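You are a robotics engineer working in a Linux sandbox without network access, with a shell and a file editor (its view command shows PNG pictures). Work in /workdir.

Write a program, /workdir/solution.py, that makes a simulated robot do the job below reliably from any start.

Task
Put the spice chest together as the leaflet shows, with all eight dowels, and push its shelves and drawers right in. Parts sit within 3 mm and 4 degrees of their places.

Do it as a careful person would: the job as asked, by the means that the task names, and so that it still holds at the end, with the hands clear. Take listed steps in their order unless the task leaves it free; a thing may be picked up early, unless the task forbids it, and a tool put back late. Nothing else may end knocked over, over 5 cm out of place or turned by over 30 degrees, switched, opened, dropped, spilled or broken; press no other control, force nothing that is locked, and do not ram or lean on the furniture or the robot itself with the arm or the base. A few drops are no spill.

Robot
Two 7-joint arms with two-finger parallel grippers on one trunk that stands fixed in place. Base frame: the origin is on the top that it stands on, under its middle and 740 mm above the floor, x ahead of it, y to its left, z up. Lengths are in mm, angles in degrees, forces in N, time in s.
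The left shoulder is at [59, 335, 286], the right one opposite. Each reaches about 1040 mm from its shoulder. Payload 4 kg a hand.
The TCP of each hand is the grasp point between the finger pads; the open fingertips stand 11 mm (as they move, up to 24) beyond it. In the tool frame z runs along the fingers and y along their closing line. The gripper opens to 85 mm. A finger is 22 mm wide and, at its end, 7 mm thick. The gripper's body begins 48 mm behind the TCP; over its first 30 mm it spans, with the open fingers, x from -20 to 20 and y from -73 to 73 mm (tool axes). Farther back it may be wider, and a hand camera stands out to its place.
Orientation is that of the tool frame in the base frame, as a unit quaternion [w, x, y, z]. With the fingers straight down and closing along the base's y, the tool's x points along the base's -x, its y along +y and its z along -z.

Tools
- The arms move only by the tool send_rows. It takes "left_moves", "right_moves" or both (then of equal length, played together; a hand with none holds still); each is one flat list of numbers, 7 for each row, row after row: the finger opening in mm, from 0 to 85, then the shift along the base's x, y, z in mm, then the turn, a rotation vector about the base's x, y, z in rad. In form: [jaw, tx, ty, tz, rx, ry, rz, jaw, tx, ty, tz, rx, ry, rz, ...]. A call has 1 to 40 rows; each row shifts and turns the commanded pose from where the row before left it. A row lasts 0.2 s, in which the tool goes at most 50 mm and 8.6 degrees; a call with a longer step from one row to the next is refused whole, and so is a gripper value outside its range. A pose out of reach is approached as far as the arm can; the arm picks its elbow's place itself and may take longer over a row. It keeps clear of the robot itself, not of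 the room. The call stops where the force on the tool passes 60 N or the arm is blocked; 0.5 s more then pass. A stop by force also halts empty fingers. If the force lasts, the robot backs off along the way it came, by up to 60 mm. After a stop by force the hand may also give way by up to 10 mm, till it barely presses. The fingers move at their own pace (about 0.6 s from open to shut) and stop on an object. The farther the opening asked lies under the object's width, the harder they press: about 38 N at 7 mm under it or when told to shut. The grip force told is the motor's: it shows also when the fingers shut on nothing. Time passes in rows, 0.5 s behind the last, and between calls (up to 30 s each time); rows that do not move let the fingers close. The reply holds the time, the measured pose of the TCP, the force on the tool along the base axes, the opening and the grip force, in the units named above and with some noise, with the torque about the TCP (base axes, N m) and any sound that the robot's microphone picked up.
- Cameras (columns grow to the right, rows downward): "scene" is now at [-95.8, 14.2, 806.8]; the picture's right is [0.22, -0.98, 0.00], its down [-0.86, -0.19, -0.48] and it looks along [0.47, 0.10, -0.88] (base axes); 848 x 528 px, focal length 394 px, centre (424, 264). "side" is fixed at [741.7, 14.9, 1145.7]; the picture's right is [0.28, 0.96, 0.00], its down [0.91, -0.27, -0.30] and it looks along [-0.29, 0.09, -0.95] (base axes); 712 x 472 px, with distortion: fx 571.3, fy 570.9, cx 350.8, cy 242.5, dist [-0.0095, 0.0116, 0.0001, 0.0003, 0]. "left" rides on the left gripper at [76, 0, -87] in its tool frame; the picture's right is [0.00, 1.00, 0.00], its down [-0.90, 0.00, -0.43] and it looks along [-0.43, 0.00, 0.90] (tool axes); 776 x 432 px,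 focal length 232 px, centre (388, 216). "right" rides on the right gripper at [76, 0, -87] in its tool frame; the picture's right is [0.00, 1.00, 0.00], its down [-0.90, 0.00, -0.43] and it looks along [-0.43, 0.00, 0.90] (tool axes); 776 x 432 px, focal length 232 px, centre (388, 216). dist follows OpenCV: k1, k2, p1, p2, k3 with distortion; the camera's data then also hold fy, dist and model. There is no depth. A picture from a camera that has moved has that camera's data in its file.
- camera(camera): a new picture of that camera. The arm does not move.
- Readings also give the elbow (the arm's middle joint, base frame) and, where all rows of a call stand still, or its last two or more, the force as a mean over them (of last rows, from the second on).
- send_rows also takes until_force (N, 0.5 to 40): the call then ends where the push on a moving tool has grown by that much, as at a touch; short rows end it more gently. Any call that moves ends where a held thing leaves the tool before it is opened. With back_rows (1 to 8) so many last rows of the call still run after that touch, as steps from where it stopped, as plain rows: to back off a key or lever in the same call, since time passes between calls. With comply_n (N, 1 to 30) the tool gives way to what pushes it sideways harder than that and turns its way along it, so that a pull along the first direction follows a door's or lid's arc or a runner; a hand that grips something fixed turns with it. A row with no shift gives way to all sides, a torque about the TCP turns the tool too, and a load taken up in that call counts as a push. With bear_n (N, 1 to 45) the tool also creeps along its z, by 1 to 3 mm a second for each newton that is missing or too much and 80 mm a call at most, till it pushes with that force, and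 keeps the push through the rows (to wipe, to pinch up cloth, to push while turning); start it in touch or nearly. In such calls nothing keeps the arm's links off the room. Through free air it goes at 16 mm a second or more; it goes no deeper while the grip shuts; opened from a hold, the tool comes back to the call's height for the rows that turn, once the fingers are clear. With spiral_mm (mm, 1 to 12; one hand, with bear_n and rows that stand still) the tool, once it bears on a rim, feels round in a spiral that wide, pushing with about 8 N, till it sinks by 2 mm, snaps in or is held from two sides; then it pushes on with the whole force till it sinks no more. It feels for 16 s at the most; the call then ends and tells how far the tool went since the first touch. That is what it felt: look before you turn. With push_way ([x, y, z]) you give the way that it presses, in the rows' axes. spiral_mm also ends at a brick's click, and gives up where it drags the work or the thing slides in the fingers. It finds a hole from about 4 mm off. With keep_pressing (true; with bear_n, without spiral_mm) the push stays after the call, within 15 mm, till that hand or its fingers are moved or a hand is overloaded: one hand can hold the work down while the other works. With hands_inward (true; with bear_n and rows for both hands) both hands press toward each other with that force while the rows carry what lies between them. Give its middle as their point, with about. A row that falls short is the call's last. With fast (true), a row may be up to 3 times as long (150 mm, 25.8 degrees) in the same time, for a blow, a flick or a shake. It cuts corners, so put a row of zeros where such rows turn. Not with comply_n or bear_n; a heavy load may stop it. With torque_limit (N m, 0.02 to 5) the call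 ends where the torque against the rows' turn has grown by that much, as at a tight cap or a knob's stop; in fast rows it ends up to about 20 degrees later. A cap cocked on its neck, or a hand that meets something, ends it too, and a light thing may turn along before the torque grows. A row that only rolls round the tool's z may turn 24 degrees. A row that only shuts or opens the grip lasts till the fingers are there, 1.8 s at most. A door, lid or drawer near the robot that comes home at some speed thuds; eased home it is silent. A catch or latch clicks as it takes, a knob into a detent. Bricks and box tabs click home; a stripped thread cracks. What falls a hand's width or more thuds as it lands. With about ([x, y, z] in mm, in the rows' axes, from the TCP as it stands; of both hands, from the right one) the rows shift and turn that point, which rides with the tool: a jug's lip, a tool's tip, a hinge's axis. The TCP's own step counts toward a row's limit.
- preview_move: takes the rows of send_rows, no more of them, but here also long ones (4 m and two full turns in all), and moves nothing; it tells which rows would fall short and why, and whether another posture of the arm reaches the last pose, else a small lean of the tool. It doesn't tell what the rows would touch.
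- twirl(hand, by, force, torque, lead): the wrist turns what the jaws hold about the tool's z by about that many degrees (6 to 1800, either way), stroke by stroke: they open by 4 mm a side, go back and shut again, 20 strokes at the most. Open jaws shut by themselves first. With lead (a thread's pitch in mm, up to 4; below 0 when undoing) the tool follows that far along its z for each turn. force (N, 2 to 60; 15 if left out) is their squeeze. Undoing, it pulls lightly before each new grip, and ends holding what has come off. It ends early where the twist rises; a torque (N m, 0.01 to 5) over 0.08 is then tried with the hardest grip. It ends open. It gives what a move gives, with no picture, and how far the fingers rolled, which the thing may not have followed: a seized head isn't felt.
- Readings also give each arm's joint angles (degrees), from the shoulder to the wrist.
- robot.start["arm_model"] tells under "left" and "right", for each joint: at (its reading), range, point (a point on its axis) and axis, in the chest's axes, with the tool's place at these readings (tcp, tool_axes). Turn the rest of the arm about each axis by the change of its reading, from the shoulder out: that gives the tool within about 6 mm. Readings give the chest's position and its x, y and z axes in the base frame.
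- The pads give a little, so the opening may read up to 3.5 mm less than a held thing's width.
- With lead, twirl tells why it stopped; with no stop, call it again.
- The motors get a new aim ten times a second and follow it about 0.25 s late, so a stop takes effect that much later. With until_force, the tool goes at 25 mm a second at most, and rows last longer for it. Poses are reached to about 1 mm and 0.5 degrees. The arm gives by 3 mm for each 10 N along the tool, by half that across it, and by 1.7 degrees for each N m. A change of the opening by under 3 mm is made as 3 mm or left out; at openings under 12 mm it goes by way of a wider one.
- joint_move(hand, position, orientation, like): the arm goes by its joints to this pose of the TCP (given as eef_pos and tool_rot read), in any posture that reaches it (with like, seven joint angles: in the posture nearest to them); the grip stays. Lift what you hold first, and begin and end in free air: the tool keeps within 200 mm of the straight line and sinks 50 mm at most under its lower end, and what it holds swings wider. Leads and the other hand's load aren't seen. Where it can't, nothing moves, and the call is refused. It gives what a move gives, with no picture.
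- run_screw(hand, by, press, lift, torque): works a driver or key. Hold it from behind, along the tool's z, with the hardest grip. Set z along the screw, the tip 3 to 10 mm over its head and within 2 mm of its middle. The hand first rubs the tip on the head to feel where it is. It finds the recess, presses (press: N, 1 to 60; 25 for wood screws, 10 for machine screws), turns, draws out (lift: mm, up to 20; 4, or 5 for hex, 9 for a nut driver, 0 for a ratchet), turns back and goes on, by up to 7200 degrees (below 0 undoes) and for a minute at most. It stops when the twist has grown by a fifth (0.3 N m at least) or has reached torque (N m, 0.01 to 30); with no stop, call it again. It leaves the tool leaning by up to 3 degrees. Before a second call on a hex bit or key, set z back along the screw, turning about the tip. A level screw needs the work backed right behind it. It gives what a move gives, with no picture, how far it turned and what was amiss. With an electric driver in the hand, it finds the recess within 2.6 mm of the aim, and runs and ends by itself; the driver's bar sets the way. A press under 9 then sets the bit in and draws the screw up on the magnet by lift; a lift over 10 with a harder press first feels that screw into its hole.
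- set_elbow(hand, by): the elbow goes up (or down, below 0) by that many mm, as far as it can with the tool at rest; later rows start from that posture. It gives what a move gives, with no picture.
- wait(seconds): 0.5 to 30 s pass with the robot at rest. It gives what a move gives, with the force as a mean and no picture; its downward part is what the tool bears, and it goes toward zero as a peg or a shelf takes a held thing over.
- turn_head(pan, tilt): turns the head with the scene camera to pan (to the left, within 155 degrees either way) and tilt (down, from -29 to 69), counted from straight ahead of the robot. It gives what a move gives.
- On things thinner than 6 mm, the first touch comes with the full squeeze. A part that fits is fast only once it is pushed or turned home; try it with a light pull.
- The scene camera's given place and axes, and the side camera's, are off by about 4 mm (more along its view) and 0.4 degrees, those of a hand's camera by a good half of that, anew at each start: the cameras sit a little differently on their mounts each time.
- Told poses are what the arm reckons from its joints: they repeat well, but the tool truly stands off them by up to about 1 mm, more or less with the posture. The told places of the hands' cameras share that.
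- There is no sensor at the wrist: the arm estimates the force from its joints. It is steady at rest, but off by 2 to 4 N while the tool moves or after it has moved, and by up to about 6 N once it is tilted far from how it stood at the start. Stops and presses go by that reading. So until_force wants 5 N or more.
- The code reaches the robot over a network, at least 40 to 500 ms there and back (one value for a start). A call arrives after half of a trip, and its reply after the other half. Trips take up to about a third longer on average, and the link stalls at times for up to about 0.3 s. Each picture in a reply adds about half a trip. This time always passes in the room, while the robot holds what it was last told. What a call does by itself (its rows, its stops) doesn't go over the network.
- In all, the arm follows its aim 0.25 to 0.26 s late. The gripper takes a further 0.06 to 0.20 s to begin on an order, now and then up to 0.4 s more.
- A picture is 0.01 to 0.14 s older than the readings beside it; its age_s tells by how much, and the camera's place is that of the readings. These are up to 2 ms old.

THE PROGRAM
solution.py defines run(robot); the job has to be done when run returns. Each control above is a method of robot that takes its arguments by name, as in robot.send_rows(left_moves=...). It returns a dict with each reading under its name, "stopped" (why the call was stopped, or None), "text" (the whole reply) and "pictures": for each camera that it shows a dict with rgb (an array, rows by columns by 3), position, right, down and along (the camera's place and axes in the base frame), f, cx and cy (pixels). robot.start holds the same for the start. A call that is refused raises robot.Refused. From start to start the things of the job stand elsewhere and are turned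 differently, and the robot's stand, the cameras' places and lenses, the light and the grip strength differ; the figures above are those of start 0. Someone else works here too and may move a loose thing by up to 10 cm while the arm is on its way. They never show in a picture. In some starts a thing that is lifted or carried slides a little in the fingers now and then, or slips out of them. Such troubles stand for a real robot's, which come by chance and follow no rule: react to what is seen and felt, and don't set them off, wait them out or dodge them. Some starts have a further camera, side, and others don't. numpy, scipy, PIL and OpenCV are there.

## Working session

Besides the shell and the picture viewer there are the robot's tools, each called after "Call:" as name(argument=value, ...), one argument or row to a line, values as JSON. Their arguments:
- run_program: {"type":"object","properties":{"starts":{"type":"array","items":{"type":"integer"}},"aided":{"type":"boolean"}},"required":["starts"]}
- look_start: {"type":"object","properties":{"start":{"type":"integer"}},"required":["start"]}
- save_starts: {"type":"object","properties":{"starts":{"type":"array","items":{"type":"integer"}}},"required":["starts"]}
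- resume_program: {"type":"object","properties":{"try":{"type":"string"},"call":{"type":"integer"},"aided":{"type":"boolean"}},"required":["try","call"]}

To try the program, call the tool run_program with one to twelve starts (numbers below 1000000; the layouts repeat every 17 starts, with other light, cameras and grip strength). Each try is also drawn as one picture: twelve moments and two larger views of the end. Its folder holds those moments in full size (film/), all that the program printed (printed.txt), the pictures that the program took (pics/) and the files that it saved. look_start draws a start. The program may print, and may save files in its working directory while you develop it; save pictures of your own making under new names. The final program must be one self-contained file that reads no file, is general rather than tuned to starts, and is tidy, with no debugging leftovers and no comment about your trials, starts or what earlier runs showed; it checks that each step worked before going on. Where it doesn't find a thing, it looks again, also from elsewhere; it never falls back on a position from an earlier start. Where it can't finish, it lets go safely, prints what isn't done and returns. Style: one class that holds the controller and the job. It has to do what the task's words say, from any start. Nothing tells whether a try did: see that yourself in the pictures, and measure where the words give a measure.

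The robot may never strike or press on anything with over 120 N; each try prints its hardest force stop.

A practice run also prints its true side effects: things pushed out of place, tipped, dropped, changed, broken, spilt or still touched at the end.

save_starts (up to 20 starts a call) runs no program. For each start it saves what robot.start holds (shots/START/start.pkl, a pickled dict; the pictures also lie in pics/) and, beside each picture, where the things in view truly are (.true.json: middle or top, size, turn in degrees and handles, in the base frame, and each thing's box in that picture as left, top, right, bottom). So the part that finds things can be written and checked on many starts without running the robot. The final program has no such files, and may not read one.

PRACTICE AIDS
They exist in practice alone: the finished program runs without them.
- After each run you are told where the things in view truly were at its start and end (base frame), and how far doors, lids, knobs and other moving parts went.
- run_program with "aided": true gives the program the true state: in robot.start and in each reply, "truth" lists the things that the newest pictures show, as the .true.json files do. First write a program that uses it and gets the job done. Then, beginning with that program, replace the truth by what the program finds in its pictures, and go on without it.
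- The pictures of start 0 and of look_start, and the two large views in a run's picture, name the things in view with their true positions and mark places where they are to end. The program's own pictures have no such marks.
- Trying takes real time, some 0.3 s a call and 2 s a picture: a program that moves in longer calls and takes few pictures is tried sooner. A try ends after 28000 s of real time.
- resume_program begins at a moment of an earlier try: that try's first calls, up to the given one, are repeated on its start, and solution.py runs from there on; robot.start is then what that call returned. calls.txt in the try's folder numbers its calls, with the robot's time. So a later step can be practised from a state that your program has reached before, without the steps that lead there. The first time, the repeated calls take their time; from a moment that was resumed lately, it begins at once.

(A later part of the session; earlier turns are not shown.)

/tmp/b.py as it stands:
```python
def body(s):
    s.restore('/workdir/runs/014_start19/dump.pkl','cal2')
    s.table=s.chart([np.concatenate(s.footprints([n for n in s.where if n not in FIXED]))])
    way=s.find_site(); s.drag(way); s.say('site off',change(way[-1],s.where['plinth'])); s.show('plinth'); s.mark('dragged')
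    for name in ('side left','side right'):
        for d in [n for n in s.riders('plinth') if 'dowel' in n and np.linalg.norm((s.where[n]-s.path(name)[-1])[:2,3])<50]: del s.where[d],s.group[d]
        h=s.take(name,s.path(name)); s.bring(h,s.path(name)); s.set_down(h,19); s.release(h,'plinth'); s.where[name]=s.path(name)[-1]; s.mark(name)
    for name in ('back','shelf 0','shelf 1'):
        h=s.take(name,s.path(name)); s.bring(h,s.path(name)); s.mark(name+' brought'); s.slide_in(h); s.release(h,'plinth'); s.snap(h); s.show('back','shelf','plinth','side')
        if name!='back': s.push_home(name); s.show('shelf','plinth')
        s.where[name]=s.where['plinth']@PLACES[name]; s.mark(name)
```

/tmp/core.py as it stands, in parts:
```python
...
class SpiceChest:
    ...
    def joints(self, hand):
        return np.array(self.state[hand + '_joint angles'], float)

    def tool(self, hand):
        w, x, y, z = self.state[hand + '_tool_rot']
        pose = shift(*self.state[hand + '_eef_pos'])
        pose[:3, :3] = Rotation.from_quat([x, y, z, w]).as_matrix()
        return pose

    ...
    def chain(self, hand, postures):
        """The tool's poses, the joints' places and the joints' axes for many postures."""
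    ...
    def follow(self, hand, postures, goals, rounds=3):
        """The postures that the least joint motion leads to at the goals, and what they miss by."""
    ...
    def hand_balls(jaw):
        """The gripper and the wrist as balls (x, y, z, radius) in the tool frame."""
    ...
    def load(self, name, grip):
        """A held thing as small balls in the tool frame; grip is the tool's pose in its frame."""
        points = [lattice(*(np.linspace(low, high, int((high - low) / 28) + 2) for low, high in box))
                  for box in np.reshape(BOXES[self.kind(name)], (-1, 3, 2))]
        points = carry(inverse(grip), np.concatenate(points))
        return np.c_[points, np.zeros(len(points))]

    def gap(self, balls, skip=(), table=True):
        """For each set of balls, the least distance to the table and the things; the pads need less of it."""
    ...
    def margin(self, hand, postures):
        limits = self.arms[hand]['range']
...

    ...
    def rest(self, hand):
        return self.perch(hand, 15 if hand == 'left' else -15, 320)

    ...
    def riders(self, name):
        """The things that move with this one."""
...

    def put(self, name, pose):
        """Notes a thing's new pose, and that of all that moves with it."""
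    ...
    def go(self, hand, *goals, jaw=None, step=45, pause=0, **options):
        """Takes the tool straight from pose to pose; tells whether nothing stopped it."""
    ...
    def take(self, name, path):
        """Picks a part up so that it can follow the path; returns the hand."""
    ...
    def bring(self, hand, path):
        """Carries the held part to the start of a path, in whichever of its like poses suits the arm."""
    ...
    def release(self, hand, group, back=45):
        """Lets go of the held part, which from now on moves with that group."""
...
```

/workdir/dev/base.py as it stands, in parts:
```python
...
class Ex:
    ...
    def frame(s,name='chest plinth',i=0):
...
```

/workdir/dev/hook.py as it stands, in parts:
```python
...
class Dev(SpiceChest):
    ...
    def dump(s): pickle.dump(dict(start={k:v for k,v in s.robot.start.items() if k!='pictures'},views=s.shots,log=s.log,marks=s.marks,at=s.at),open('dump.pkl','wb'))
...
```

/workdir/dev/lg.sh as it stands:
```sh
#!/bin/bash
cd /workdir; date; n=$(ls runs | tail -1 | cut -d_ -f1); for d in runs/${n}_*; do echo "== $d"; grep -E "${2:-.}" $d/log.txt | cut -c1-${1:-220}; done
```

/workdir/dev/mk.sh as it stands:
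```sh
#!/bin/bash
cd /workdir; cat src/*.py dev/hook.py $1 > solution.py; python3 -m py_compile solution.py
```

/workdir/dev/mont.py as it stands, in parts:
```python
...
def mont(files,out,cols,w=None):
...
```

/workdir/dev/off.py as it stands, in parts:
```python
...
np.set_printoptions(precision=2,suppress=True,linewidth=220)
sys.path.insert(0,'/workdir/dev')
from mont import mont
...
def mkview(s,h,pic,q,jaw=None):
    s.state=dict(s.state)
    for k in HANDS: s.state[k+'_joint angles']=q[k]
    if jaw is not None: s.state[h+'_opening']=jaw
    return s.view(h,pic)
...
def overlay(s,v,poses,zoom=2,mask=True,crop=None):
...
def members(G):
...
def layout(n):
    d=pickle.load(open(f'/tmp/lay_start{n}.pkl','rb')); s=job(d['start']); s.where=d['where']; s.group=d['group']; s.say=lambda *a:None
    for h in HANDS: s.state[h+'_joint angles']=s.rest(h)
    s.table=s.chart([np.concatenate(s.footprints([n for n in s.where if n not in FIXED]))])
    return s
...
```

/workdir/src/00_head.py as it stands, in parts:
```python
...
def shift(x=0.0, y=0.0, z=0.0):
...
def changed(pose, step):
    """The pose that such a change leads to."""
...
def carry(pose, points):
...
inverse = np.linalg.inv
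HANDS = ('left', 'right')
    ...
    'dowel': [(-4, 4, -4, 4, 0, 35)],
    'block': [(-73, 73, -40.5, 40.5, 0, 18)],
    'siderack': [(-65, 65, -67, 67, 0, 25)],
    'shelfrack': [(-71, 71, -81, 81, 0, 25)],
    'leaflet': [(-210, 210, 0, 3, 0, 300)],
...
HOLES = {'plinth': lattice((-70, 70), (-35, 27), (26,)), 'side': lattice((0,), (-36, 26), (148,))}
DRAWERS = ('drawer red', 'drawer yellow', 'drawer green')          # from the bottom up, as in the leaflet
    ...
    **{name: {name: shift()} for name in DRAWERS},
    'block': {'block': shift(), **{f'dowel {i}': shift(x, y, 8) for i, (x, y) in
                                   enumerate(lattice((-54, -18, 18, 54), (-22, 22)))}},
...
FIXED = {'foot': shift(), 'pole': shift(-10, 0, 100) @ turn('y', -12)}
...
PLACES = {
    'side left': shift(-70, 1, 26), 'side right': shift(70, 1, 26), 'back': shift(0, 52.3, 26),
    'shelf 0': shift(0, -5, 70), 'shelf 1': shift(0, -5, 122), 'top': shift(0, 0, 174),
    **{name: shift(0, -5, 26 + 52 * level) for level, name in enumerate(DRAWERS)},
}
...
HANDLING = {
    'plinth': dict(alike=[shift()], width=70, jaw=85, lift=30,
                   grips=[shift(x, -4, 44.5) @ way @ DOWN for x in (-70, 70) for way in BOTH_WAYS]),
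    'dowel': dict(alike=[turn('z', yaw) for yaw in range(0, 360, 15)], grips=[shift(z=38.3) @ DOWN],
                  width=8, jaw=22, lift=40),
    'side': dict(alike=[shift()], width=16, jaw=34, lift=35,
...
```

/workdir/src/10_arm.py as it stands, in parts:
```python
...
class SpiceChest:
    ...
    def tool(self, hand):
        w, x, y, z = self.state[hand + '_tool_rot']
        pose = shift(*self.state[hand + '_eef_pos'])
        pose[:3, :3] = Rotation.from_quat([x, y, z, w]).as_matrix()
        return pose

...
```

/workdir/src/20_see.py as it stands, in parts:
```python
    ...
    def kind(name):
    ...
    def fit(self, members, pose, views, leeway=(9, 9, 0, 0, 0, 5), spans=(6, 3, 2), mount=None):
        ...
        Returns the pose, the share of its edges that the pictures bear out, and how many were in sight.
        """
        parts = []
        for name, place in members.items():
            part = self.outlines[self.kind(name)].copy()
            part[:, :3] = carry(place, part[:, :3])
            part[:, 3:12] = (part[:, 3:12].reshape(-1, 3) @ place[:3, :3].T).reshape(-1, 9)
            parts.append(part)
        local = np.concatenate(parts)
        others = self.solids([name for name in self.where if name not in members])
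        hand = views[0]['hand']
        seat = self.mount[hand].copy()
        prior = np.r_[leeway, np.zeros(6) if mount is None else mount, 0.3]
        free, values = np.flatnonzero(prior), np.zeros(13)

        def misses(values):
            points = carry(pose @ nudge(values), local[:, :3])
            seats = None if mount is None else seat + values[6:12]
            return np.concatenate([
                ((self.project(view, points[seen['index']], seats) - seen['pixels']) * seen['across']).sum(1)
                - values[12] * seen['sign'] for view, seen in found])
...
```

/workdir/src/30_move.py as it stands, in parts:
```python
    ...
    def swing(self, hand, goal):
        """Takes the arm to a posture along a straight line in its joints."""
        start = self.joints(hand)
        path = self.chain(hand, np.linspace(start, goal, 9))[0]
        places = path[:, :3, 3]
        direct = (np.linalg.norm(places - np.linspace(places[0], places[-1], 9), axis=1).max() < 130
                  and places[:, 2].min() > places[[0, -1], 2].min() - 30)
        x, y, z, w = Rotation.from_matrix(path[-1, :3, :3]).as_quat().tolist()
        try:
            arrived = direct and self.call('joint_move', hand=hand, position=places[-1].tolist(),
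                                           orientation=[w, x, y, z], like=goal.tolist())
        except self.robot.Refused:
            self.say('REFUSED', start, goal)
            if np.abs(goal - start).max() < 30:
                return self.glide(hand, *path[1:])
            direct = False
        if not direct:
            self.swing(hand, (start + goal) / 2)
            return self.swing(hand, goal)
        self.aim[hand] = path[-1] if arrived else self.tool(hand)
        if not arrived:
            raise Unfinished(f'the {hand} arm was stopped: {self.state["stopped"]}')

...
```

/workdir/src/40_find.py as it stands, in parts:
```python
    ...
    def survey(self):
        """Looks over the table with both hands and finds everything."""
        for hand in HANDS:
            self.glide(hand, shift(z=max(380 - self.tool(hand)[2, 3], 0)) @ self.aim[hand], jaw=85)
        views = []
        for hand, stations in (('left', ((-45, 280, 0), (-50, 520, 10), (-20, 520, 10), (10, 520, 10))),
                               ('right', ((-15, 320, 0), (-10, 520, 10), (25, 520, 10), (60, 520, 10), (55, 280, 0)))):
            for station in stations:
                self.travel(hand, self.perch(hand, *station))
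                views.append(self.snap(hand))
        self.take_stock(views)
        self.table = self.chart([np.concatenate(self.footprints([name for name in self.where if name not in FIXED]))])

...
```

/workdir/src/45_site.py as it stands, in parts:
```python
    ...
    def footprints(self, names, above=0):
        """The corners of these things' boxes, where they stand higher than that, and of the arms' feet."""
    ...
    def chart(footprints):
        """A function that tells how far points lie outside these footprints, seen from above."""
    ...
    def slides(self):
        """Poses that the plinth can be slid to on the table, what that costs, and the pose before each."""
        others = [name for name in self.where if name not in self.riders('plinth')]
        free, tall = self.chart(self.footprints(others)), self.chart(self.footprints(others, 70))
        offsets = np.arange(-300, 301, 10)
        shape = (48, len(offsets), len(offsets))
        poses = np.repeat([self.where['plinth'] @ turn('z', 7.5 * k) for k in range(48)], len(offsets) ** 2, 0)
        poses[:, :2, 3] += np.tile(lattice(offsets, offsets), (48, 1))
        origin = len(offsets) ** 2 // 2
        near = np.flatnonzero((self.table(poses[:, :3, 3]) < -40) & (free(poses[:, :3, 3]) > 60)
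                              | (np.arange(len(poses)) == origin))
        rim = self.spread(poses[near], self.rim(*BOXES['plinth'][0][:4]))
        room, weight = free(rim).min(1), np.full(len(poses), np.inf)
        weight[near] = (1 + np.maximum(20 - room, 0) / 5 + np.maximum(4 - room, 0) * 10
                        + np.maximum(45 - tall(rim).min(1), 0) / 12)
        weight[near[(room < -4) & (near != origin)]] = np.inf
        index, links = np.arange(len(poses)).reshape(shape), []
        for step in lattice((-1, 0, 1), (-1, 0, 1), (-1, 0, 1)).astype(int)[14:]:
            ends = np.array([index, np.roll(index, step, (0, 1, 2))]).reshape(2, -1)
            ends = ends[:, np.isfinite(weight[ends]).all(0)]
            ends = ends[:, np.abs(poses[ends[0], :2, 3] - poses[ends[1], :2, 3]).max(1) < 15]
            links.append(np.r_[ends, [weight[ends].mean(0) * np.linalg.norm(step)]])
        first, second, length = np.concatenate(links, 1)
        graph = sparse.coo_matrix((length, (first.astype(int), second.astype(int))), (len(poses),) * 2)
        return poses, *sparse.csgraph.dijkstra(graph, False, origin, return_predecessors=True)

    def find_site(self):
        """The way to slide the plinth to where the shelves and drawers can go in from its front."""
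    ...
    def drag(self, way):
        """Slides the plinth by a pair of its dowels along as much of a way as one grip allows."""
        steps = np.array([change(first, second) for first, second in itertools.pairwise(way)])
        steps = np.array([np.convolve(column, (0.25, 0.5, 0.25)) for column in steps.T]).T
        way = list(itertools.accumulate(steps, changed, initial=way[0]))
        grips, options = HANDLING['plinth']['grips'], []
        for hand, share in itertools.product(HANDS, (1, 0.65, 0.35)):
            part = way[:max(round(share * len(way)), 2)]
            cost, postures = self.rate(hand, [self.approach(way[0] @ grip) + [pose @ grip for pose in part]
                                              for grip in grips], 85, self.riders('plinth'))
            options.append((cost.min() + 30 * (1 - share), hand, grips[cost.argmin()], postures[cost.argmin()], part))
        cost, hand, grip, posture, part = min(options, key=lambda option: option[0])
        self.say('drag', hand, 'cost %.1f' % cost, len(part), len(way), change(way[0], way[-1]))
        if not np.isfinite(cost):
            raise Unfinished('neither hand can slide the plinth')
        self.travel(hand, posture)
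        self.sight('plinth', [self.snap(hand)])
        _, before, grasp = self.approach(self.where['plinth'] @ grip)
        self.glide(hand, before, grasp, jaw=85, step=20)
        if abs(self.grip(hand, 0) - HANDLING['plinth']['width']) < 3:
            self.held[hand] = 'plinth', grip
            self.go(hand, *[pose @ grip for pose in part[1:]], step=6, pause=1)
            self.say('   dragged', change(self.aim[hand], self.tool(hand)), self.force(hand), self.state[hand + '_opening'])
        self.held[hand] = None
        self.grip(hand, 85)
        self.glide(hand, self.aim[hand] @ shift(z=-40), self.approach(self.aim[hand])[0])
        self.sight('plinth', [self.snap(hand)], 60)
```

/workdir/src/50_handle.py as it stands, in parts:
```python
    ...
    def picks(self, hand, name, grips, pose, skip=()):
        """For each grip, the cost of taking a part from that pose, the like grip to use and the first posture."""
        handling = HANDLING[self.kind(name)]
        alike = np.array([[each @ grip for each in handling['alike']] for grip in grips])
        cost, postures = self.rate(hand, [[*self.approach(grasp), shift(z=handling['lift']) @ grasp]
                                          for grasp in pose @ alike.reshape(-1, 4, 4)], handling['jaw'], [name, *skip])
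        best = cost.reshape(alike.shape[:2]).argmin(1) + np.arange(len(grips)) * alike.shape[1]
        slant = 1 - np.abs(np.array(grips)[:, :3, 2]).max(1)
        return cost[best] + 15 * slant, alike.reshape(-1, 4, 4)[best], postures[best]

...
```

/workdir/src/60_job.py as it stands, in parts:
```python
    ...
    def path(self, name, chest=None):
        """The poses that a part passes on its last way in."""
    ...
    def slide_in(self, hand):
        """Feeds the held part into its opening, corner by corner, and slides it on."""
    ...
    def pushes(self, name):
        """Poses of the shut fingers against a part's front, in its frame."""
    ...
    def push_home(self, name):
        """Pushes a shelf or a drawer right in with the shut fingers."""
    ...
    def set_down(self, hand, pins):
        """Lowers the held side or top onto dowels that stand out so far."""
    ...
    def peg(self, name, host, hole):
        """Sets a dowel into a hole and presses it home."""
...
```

```bash
cd /workdir && python3 - <<'E'
p='src/40_find.py'; t=open(p).read()
t=t.replace("self.table = self.chart([np.concatenate(self.footprints([name for name in self.where if name not in FIXED]))])","self.table = np.concatenate(self.footprints([name for name in self.where if name not in FIXED]))")
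open(p,'w').write(t)
p='src/45_site.py'; t=open(p).read()
t=t.replace("self.table(","self.chart([self.table])(")
open(p,'w').write(t)
p='dev/off.py'; t=open(p).read()
t=t.replace("s.table=s.chart([np.concatenate(s.footprints([n for n in s.where if n not in FIXED]))])","s.table=np.concatenate(s.footprints([n for n in s.where if n not in FIXED]))")
open(p,'w').write(t)
p='src/20_see.py'; t=open(p).read()
t=t.replace("""        local = np.concatenate(parts)
""","""        local = np.concatenate(parts)
        for name, place in members.items():
            if self.kind(name) == 'dowel':
                local = local[(local[:, 12] < 2) | (np.linalg.norm(local[:, :3] - carry(place, (0, 0, 17)), axis=1) > 12)]
""")
open(p,'w').write(t)
t=open('/tmp/b.py').read()
t=t.replace("s.table=s.chart([np.concatenate(s.footprints([n for n in s.where if n not in FIXED]))])","s.table=np.concatenate(s.footprints([n for n in s.where if n not in FIXED]))")
open('/tmp/b.py','w').write(t)
E
cat > dev/dry.py <<'E'
"""Kinematic dry run: no physics, no pictures."""
import sys; sys.path.insert(0,'/workdir/dev')
from off import *
import inspect
class Refused(Exception): pass
class Dry(SpiceChest):
    def __init__(s,start):
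        super().__init__(types.SimpleNamespace(start=dict(start),Refused=Refused)); s.log=[]; s.L=[]; s.clock=0; s.low=99
    def say(s,*a): s.L.append('%d '%s.clock+' '.join(map(str,a)))
    def rep(s,*a): pass
    show=rep; mark=rep
    def setq(s,h,q):
        T=s.chain(h,q[None])[0][0]; x,y,z,w=Rotation.from_matrix(T[:3,:3]).as_quat()
        s.state.update({h+'_joint angles':q,h+'_eef_pos':T[:3,3],h+'_tool_rot':[w,x,y,z],h+'_opening':s.jaw[h]})
    def call(s,control,**k):
        if control=='joint_move':
            s.clock+=.8+np.abs(np.array(k['like'])-s.joints(k['hand'])).max()/20; s.setq(k['hand'],np.array(k['like']))
        else:
            for h in HANDS:
                T=s.tool(h); s.clock+=.4
                for r in np.reshape(k.get(h+'_moves',[]),(-1,7)):
                    T=changed(T,np.r_[r[1:4],np.degrees(r[4:])]); q,m=s.follow(h,s.joints(h)[None],T[None]); s.setq(h,q[0]); s.clock+=.2
                    if m[0]>1 or s.margin(h,q[0])<0: s.say('!!REACH',h,m[0].round(1),q[0].round(),inspect.stack()[2].function,inspect.stack()[3].function); break
        for hand, held in s.held.items():
            if held: s.put(held[0], s.tool(hand) @ inverse(held[1]))
        return True
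    def snap(s,h): return None
    def sight(s,*a,**k): return True
    refine=sight; check_grip=sight; calibrate=sight
    def grip(s,h,jaw):
        super().grip(h,jaw); f=inspect.stack()[1].frame.f_locals
        return f['handling']['width'] if 'handling' in f else 70
    def press(s,h,start,d,touch,depth,limit,trim=None):
        depth=16 if depth==30 else depth
        s.go(h,shift(*d*depth)@start); return depth
def dry(n):
    d=pickle.load(open(f'/tmp/lay_start{n}.pkl','rb')); s=Dry(d['start']); s.where=d['where']; s.group=d['group']
    for h in HANDS: s.setq(h,s.rest(h)); s.aim[h]=s.tool(h)
    s.table=np.concatenate(s.footprints([n for n in s.where if n not in FIXED])); return s
E
cat > /tmp/t.py <<'E'
import sys; sys.path.insert(0,'/workdir/dev')
from dry import *
from multiprocessing import Pool
import traceback
def one(n):
    s=dry(n); t=time.time()
    try:
        D=sorted([f'dowel {i}' for i in range(8)],key=lambda d:-s.chart([s.table])(s.where[d][:3,3]))
        for hole in HOLES['plinth']: s.peg(D.pop(0),'plinth',hole)
        s.drag(s.find_site())
        for name in ('side left','side right'):
            for d in [n for n in s.riders('plinth') if 'dowel' in n and np.linalg.norm((s.where[n]-s.path(name)[-1])[:2,3])<50]: del s.where[d],s.group[d]
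            h=s.take(name,s.path(name)); s.bring(h,s.path(name)); s.set_down(h,19); s.release(h,'plinth'); s.where[name]=s.path(name)[-1]
        for name in ('back','shelf 0','shelf 1'):
            h=s.take(name,s.path(name)); s.bring(h,s.path(name)); s.slide_in(h); s.release(h,'plinth')
            if name!='back': s.push_home(name)
        for host in ('side left','side right'):
            for hole in HOLES['side']: s.peg(D.pop(0),host,hole)
        for name in ('top',*DRAWERS):
            try:
                h=s.take(name,s.path(name)); s.bring(h,s.path(name))
                if name=='top': s.set_down(h,15); s.release(h,'plinth')
                else: s.slide_in(h); s.release(h,'plinth'); s.push_home(name)
            except Unfinished as e: s.say('!!',e)
    except Exception as e: s.say('!!',traceback.format_exc()[-400:])
    return '== %d %.0fs clock %d: '%(n,time.time()-t,s.clock)+' | '.join(l.split(' ',1)[1].replace('take ','').replace('cost ','').replace('right','R').replace('left','L').split('[')[0] if '!!' not in l else l for l in s.L if any(k in l for k in ('!!','take','push ','drag ')))
with Pool(2) as p:
    for o in p.imap(one,(19,17,18,20,21,24,28)): print(o)
E
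OMP_NUM_THREADS=1 python3 /tmp/t.py; dev/mk.sh /tmp/b.py
```

```text
== 19 10s clock 192: dowel 0 R 3.3 | dowel 2 L 2.8 | dowel 4 L 1.8 | dowel 6 L 1.7 | drag L 2.4 30 30  | side L L 3.5 | side R R 3.5 | back L 4.1 | 192 !! Traceback (most recent call last):
  File "/tmp/t.py", line 15, in one
    h=s.take(name,s.path(name)); s.bring(h,s.path(name)); s.slide_in(h); s.release(h,'plinth')
  File "/tmp/core.py", line 1086, in take
    raise Unfinished(f'neither hand can take the {name} to its place')
core.Unfinished: neither hand can take the shelf 0 to its place

== 17 16s clock 494: dowel 0 L 3.4 | dowel 2 L 1.4 | dowel 4 L 1.5 | dowel 6 L 0.9 | drag L 1.5 21 21  | side L R 3.9 | side R R 1.5 | back L 6.0 | shelf 0 R 13.5 | push shelf 0 R 1.4  | shelf 1 R 8.7 | push shelf 1 R 1.1  | dowel 1 L 3.3 | dowel 3 L 1.4 | dowel 5 L 1.7 | dowel 7 R 5.4 | top L 7.1 | 394 !! neither hand can take the drawer red to its place | drawer yellow L 5.9 | push drawer yellow L 2.2  | drawer green L 7.8 | push drawer green L 2.0 
== 18 14s clock 237: dowel 0 R 2.6 | dowel 2 R 1.9 | dowel 4 R 2.7 | dowel 6 R 2.7 | drag R 1.5 22 22  | side L R 6.6 | side R R 8.6 | back L 5.2 | shelf 0 L 15.7 | push shelf 0 L 3.4  | 237 !! se(h,'plinth')
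  File "/tmp/core.py", line 1087, in take
    self.travel(hand, posture)
    ~~~~~~~~~~~^^^^^^^^^^^^^^^
  File "/tmp/core.py", line 796, in travel
    up, down, stops = self.way(each, posture)
                      ~~~~~~~~^^^^^^^^^^^^^^^
  File "/tmp/core.py", line 717, in way
    raise Unfinished(f'the {hand} arm finds no free way')
core.Unfinished: the left arm finds no free way

== 20 16s clock 380: dowel 0 L 4.5 | dowel 2 L 3.6 | dowel 4 L 2.4 | dowel 6 L 1.5 | drag L 1.9 11 11  | side L L 3.3 | side R L 4.3 | back L 3.9 | shelf 0 R 12.5 | push shelf 0 R 1.2  | shelf 1 R 8.8 | push shelf 1 R 1.2  | dowel 1 L 3.3 | dowel 3 L 1.3 | dowel 5 L 1.6 | dowel 7 L 1.8 | top L 3.1 | 370 !! neither hand can take the drawer red to its place | drawer yellow L 8.2 | 380 !! the left arm finds no free way | 380 !! the left arm finds no free way
== 21 16s clock 434: dowel 0 L 3.2 | dowel 2 L 1.1 | dowel 4 L 1.3 | dowel 6 L 1.7 | drag R 1.7 20 20  | side L R 3.3 | side R R 2.5 | back L 5.7 | shelf 0 R 11.6 | push shelf 0 R 1.2  | shelf 1 R 8.7 | push shelf 1 R 1.1  | dowel 1 L 3.0 | dowel 3 L 1.2 | dowel 5 L 1.8 | dowel 7 R 21.3 | top L 3.2 | 390 !! neither hand can take the drawer red to its place | drawer yellow L 3.3 | push drawer yellow L 2.3  | 434 !! neither hand can take the drawer green to its place
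== 24 11s clock 453: dowel 0 R 2.5 | dowel 2 R 2.3 | dowel 4 R 1.6 | dowel 6 R 1.1 | drag R 1.1 10 10  | side L R 3.8 | side R R 4.5 | back R 4.4 | shelf 0 R 26.3 | push shelf 0 R 1.4  | shelf 1 R 12.0 | push shelf 1 R 2.1  | dowel 1 R 2.3 | dowel 7 R 1.3 | dowel 3 R 1.9 | dowel 5 R 1.9 | top R 4.1 | 352 !! neither hand can take the drawer red to its place | drawer yellow R 5.6 | push drawer yellow R 2.3  | drawer green R 9.3 | push drawer green R 2.3 
== 28 12s clock 468: dowel 0 R 1.9 | dowel 2 R 1.3 | dowel 4 R 1.6 | dowel 1 R 2.8 | drag R 0.7 9 9  | side L R 3.6 | side R R 5.0 | back R 5.5 | shelf 0 R 22.4 | push shelf 0 R 10.5  | shelf 1 R 16.8 | push shelf 1 R 6.7  | dowel 6 R 2.1 | dowel 3 R 1.6 | dowel 5 R 2.1 | dowel 7 R 2.5 | top R 3.1 | 368 !! neither hand can take the drawer red to its place | drawer yellow R 5.4 | push drawer yellow R 18.4  | drawer green R 5.0 | push drawer green R 24.0 
```

Call:
resume_program(
  try="014_start19",
  call=202,
  aided=true,
)

```text
start 19: the program ran to its end; ended at 413 s after 66 calls; force stops 0; side effects: none; picture: runs/016_start19/film.png
truly, at the start (base frame, mm): chest plinth middle [426.0, 67.0, 13.0], turned -129.0 degrees; chest side middle [148.0, 29.0, 82.0], turned 46.0 degrees; chest side middle [199.0, 81.0, 82.0], turned -134.0 degrees; chest back middle [99.0, -102.0, 82.0], turned 26.0 degrees; chest shelf middle [151.0, -210.0, 62.0], turned 26.0 degrees; chest shelf middle [126.0, -158.0, 62.0], turned 26.0 degrees; fluted dowel middle [428.0, -159.0, 26.0], turned 47.0 degrees; fluted dowel middle [453.0, -133.0, 26.0], turned 47.0 degrees; fluted dowel middle [477.0, -106.0, 26.0], turned 47.0 degrees; fluted dowel middle [502.0, -80.0, 26.0], turned 47.0 degrees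; fluted dowel middle [396.0, -129.0, 26.0], turned 47.0 degrees; fluted dowel middle [420.0, -103.0, 26.0], turned 47.0 degrees; fluted dowel middle [445.0, -76.0, 26.0], turned 47.0 degrees; fluted dowel middle [469.0, -50.0, 26.0], turned 47.0 degrees; chest top middle [699.0, 469.0, 27.0], turned -121.0 degrees; spice drawer middle [781.0, 291.0, 21.0], turned 123.0 degrees
truly, at the end (base frame, mm): chest plinth middle [321.0, -36.0, 13.0], turned 52.0 degrees; chest side middle [277.0, -90.0, 100.0], turned 53.0 degrees; chest side middle [363.0, 20.0, 100.0], turned -128.0 degrees; chest back middle [279.0, -5.0, 100.0], turned 52.0 degrees; chest shelf middle [151.0, -210.0, 62.0], turned 26.0 degrees; chest shelf middle [126.0, -158.0, 62.0], turned 26.0 degrees; fluted dowel middle [427.0, -161.0, 26.0], turned 48.0 degrees; fluted dowel middle [451.0, -134.0, 26.0], turned 48.0 degrees; fluted dowel middle [395.0, -131.0, 26.0], turned 48.0 degrees; fluted dowel middle [419.0, -105.0, 26.0], turned 48.0 degrees; chest top middle [699.0, 469.0, 27.0], turned -121.0 degrees; spice drawer middle [781.0, 291.0, 21.0], turned 123.0 degrees; spice drawer middle [537.0, 292.0, 21.0], turned 21.0 degrees; spice drawer middle [632.0, 128.0, 21.0], turned -115.0 degrees; side rack middle [174.0, 55.0, 15.0], turned 46.0 degrees; dowel block middle [447.0, -106.0, 10.0], turned 48.0 degrees
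FAILED Unfinished('neither hand can take the shelf 0 to its place')
```

```bash
cd /workdir && dev/lg.sh 330 | sed 's/^[0-9]*@//' | grep -v "^[0-9]* [lr] " | tail -n +8
```

```text
324    truth [('plinth', [321, -36, 13], 52, 0, [0.0, 26.0])]
324 MARK dragged
333 take side left right cost 3.6
333    sight side left 0.87 247 [-0.01 -3.07 -0.09 -0.16]
333    refine side left 0.98 73 [-0.02 -0.01  0.   -0.    0.    0.07]
340    grip q 0.97 50 [ 0.26 -0.11  0.16 -0.04 -0.1   0.09]
340    sight plinth 0.85 81 [ 1.18  0.17  0.09 -0.21]
345    lag [-0.5  -0.28 -0.08  0.26 -0.18  0.06] [ 0.1  1.2 -1.5]
348      -0.9 [0.4 -0.2] [1 -1 -3] | -0.9 [0.4 0.2] [0 -1 -11] | -0.9 [0.3 -0.2] [0 0 4]
350 MARK side left
352 take side right right cost 1.6
352    sight side right 0.71 162 [-0.03 -0.16 -0.1   0.13]
352    refine side right 0.96 78 [ 0.04 -0.07 -0.02 -0.02 -0.02 -0.02]
360    grip q 0.94 47 [ 0.25 -0.11  0.03  0.    0.14  0.04]
360    sight plinth 0.95 142 [-1.2  -0.51  0.69  0.32]
364    lag [ 0.72 -0.39 -0.23 -0.04 -0.01 -0.14] [ 0.8  0.  -2.3]
368      -2.2 [-0.2 0.2] [-1 0 -4] | 0.3 [-1.1 0.6] [-1 1 -6] | 0.3 [-1.1 0.6] [-1  0 -11] | 0.2 [-0.8 0.2] [-2 0 0]
370 MARK side right
382 take back left cost 3.9
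382    sight back 0.86 281 [-1.9  -0.22 -2.65 -0.05]
382    refine back 0.96 52 [-0.03  0.02  0.03  0.   -0.04  0.02]
390 MARK back brought
390    grip q 0.97 31 [-1.3  -0.05 -0.11 -0.06 -0.25 -0.02]
390    sight plinth 0.95 273 [-0.03 -0.17 -1.88 -0.16]
392    grip q 0.99 34 [-0.66 -0.06 -0.18 -0.01 -0.18 -0.07]
392    sight plinth 0.94 496 [-0.13  0.17  0.85  0.06]
408    grip q 0.94 31 [ 0.17  0.19  0.02  0.05  0.03 -0.14]
408    sight plinth 0.69 251 [-0.1   0.2  -0.62 -0.09]
408    corners [-67.19   1.17   9.9   65.81   1.1   10.18] lag [ 0.64 -0.53  0.94  0.06  0.07  0.  ] [-0.4 -0.8 -1.4]
411    slid [ 0.8   0.96  0.79  0.31 -0.19  0.11] [ 4.1 -0.3  0.8]
413    truth [('plinth', [321, -36, 13], 52, 0, [0.0, 26.0]), ('t side', [277, -90, 100], 53, 0, [26.0, 174.0]), ('t side', [363, 20, 100], -128, 180, [26.0, 174.0]), ('t back', [279, -5, 100], 52, 0, [26.0, 173.0]), (' shelf', [151, -210, 62], 26, 90, [8.0, 116.0]), (' shelf', [126, -158, 62], 26, 90, [8.0, 116.0]), ('e rac
413 MARK back
413 Traceback (most recent call last):
  File "solution.py", line 1333, in run
    try: body(s)
         ~~~~^^^
  File "solution.py", line 1345, in body
    h=s.take(name,s.path(name)); s.bring(h,s.path(name)); s.mark(name+' brought'); s.slide_in(h); s.release(h,'plinth'); s.snap(h); s.show('back','shelf','plinth','side')
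  File "solution.py", line 1086, in take
    raise Unfinished(f'neither hand can take the {name} to its place')
<run_path>.Unfinished: neither hand can take the shelf 0 to its place
```

```bash
cd /workdir && cat > /tmp/t.py <<'E'
import sys; sys.path.insert(0,'/workdir/dev')
from dry import *
seen={}
for f in glob.glob('/workdir/runs/01[1-6]*/dump.pkl'):
    for v in pickle.load(open(f,'rb'))['views']:
        for t in v.get('truth') or []: seen[(t['name'],tuple(t['size']))]=t
for k,t in seen.items(): print({a:b for a,b in t.items() if a not in('box','centre')})
d=pickle.load(open('/workdir/runs/016_start19/dump.pkl','rb')); s=job(d['start']); s.say=print
ims=[]
for v in d['views']:
    if v['held'] and v['held'][0] in('back','side right') or v is d['views'][-1]:
        s.where=v['where']; s.mount[v['hand']]=v['mount']; V=mkview(s,v['hand'],v,v['q'],v['jaw'])
        ims.append(overlay(s,V,{n:s.where[n] for n in ('plinth','side left','side right','back')},2)[:760,330:1230])
mont([ims[i] for i in (0,2,3,4)],'/tmp/m.png',2,760)
E
python3 /tmp/t.py
```

```text
{'name': 'chest plinth', 'size': [172.0, 130.0, 26.0], 'yaw': 52.0, 'tilt': 0, 'foot_top_z': [0.0, 26.0]}
{'name': 'chest side', 'size': [16.0, 120.0, 148.0], 'yaw': -128.0, 'tilt': 180, 'foot_top_z': [26.0, 174.0]}
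{'name': 'chest back', 'size': [133.0, 6.0, 147.0], 'yaw': 52.0, 'tilt': 0, 'foot_top_z': [26.0, 173.0]}
{'name': 'chest shelf', 'size': [133.0, 108.0, 8.0], 'yaw': 26.0, 'tilt': 90, 'foot_top_z': [8.0, 116.0]}
{'name': 'fluted dowel', 'size': [8.0, 8.0, 35.0], 'yaw': 48.0, 'tilt': 0, 'foot_top_z': [8.0, 43.0]}
{'name': 'chest top', 'size': [172.0, 130.0, 54.0], 'yaw': -121.0, 'tilt': 0, 'foot_top_z': [0.0, 54.0]}
{'name': 'spice drawer', 'size': [122.0, 125.0, 43.0], 'yaw': -115.0, 'tilt': 0, 'foot_top_z': [0.0, 43.0]}
{'name': 'panel rack', 'size': [140.0, 160.0, 28.0], 'yaw': 26.0, 'tilt': 0, 'foot_top_z': [0.0, 28.0]}
{'name': 'side rack', 'size': [130.0, 130.0, 30.0], 'yaw': 46.0, 'tilt': 0, 'foot_top_z': [0.0, 30.0]}
{'name': 'dowel block', 'size': [144.0, 80.0, 20.0], 'yaw': 48.0, 'tilt': 0, 'foot_top_z': [0.0, 20.0]}
```

View /tmp/m.png

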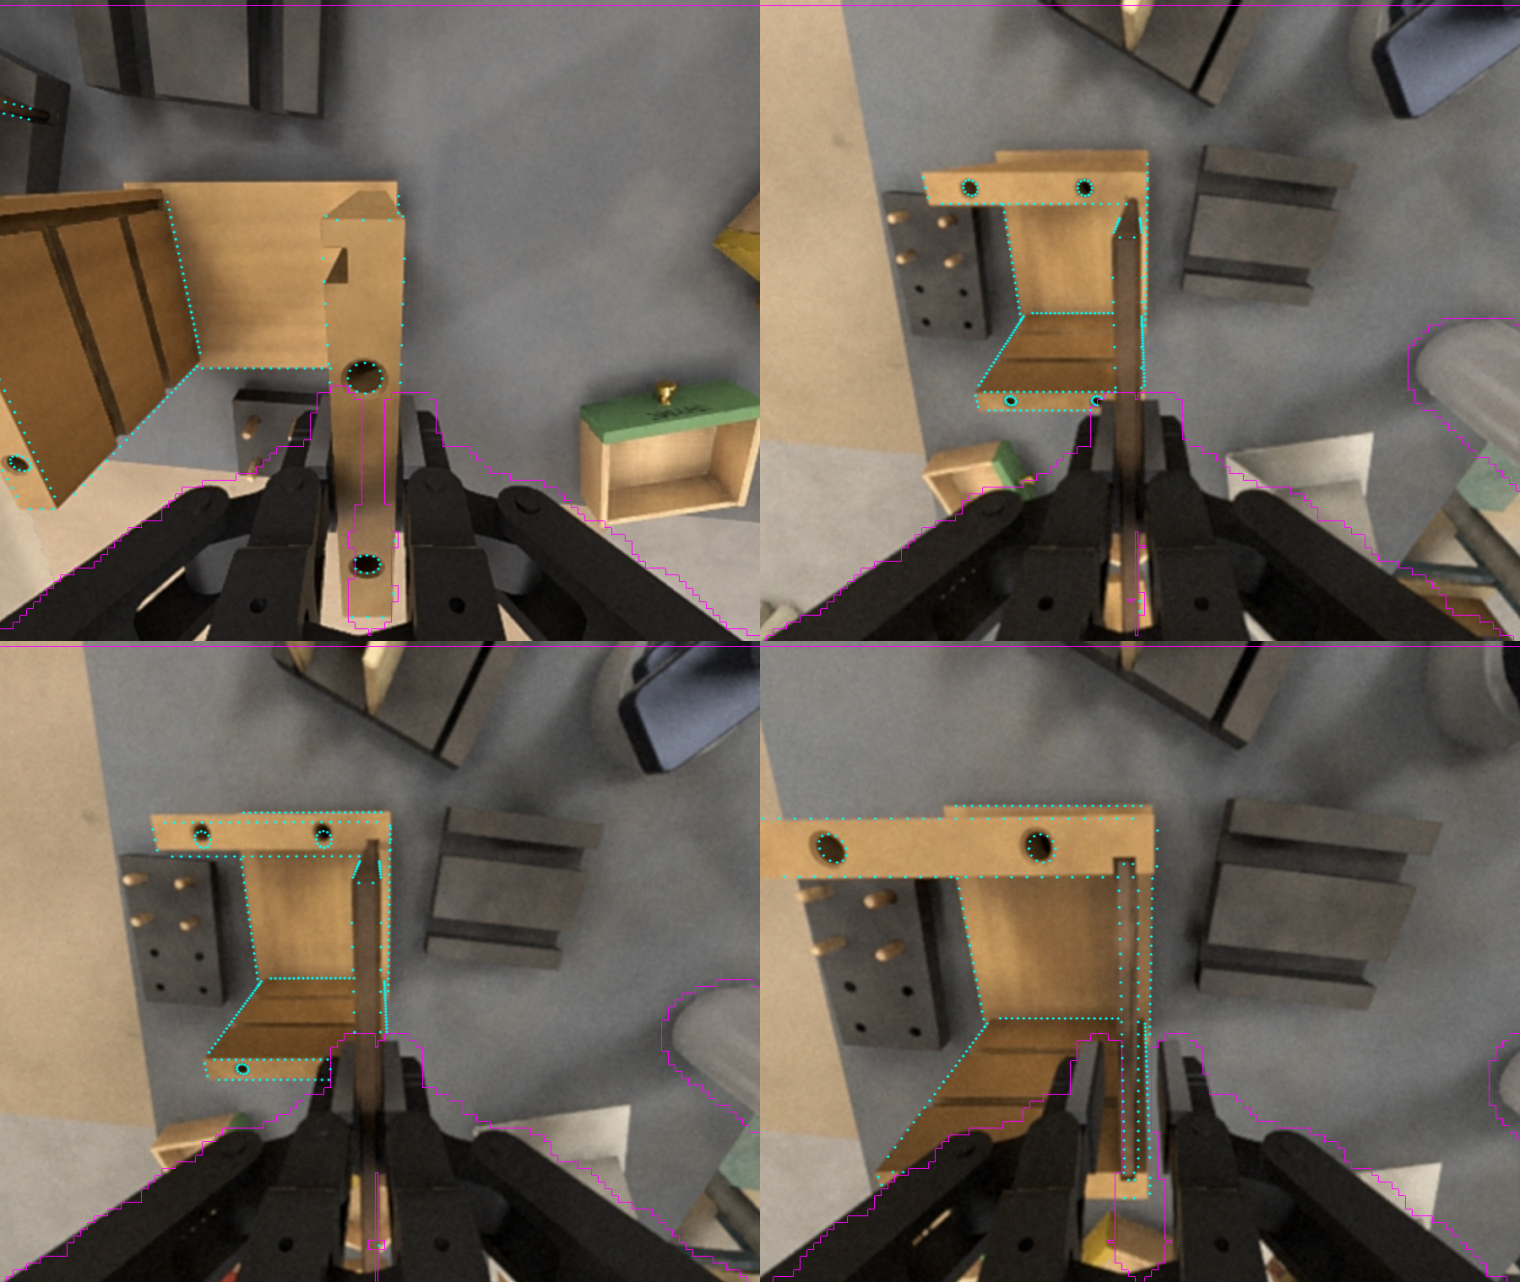

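```bash
cd /workdir && python3 - <<'E'
p='src/00_head.py'; t=open(p).read()
t=t.replace("(-73, 73, -40.5, 40.5, 0, 18)","(-72, 72, -40, 40, 0, 20)").replace("(-65, 65, -67, 67, 0, 25)","(-65, 65, -65, 65, 0, 30)").replace("(-71, 71, -81, 81, 0, 25)","(-70, 70, -80, 80, 0, 28)")
open(p,'w').write(t)
E
cat > /tmp/t.py <<'E'
import sys; sys.path.insert(0,'/workdir/dev')
from dry import *
d=pickle.load(open('/workdir/runs/016_start19/dump.pkl','rb')); v=d['views'][-1]
for t in v['truth']:
    for a,b in (('panel rack','shelfrack'),('side rack','siderack'),('dowel block','block')):
        if t['name']==a: print(a,carry(inverse(v['where'][b]),t['centre']))
s=dry(19); s.where={'plinth':shift(),**{n:PLACES[n] for n in ('side left','side right','back')}}
def room(poses,jaw,skip=()):
    B=s.hand_balls(jaw); return min(s.gap(np.c_[carry(T,B[:,:3]),B[:,3]][None],skip)[0] for T in poses)
for name in ('shelf 0','shelf 1'):
    H=HANDLING['shelf']
    print(name,[[round(room([p@a@g for p in s.path(name)],18)) for a in H['alike']] for g in H['grips']])
print('push shelf',[round(room([PLACES['shelf 0']@p],0)) for p in s.pushes('shelf 0')])
s.where.update({n:PLACES[n] for n in ('shelf 0','shelf 1','top')})
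for name in DRAWERS:
    H=HANDLING['drawer']
    print(name,[round(room([p@g for p in s.path(name)],16)) for g in H['grips']])
    print('  push',[round(room([PLACES[name]@p],0)) for p in s.pushes(name)])
    s.where[name]=PLACES[name]
for kind,name in (('drawer','drawer red'),('shelf','shelf 0'),('top','top')):
    s.where={name:shift(z=100)}; H=HANDLING[kind]; print('own',kind,[round(room([shift(z=100)@g],H['jaw'])) for g in H['grips']])
E
python3 /tmp/t.py
```

```text
side rack [ 0.07  0.28 15.19]
dowel block [ 0.57 -0.84 11.05]
shelf 0 [[8, 8], [8, 8], [8, 8], [8, 8], [8, 8], [8, 8], [8, 8], [8, 8], [8, 8], [8, 8], [8, 8]]
shelf 1 [[60, 60], [60, 60], [59, 59], [44, 44], [32, 32], [60, 60], [60, 60], [60, 60], [56, 56], [44, 44], [32, 32]]
push shelf [50, 37, 37, 3, 31, 37, 37, 3, 31, 37, 37, 3, 3, 27, 27, 3, 3, 27, 27, 3, 49, 54, 54, 42, 27, 39, 45, 27, 27, 45, 39, 27, -3, 21, 27, -3, -3, 27, 21, -3, 44, 50, 50, 44, 19, 22, 45, 19, 19, 45, 22, 19, -10, 7, 25, -10, -10, 25, 7, -10]
drawer red [15, -35, 15, -35, 25, -24, 25, -24, 15, 7, 15, 7]
  push [19, 13, 13, -21, 20, 13, 13, -21, 20, 13, 13, -21, 5, 13, 13, -21, 5, 13, 13, -21, 26, 23, 23, 18, 21, 21, 21, 18, 21, 21, 21, 18, 2, 12, 12, 2, 2, 12, 12, 2, -3, 14, 14, 21, -3, 13, 13, 15, -3, 13, 13, 15, -10, 8, 8, -4, -10, 8, 8, -4]
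drawer yellow [21, 15, 21, 15, 25, 25, 25, 25, 15, 15, 15, 15]
  push [31, 28, 28, 31, 26, 26, 26, 26, 26, 26, 26, 26, 5, 15, 15, 5, 5, 15, 15, 5, 26, 23, 23, 26, 21, 21, 21, 21, 21, 21, 21, 21, 2, 12, 12, 2, 2, 12, 12, 2, 21, 8, 8, 21, 15, 7, 7, 15, 15, 7, 7, 15, -4, 2, 2, -4, -4, 2, 2, -4]
drawer green [15, 15, 15, 15, 20, 20, 20, 20, 15, 15, 15, 15]
  push [26, 22, 22, 26, 20, 20, 20, 20, 20, 20, 20, 20, 0, 10, 10, 0, 0, 10, 10, 0, 20, 17, 17, 20, 15, 15, 15, 15, 15, 15, 15, 15, -6, 6, 6, -6, -6, 6, 6, -6, 15, 11, 11, 15, 9, 9, 9, 9, 9, 9, 9, 9, -8, 2, 2, -8, -8, 2, 2, -8]
own drawer [6, 6, 6, 6, 1, 1, 1, 1, -5, -5, -5, -5]
own shelf [11, 9, 8, 9, 10, 12, 11, 9, 8, 9, 10]
own top [12, 12, 12, 12, 12, 12, 10, 10, 10, 10]
```

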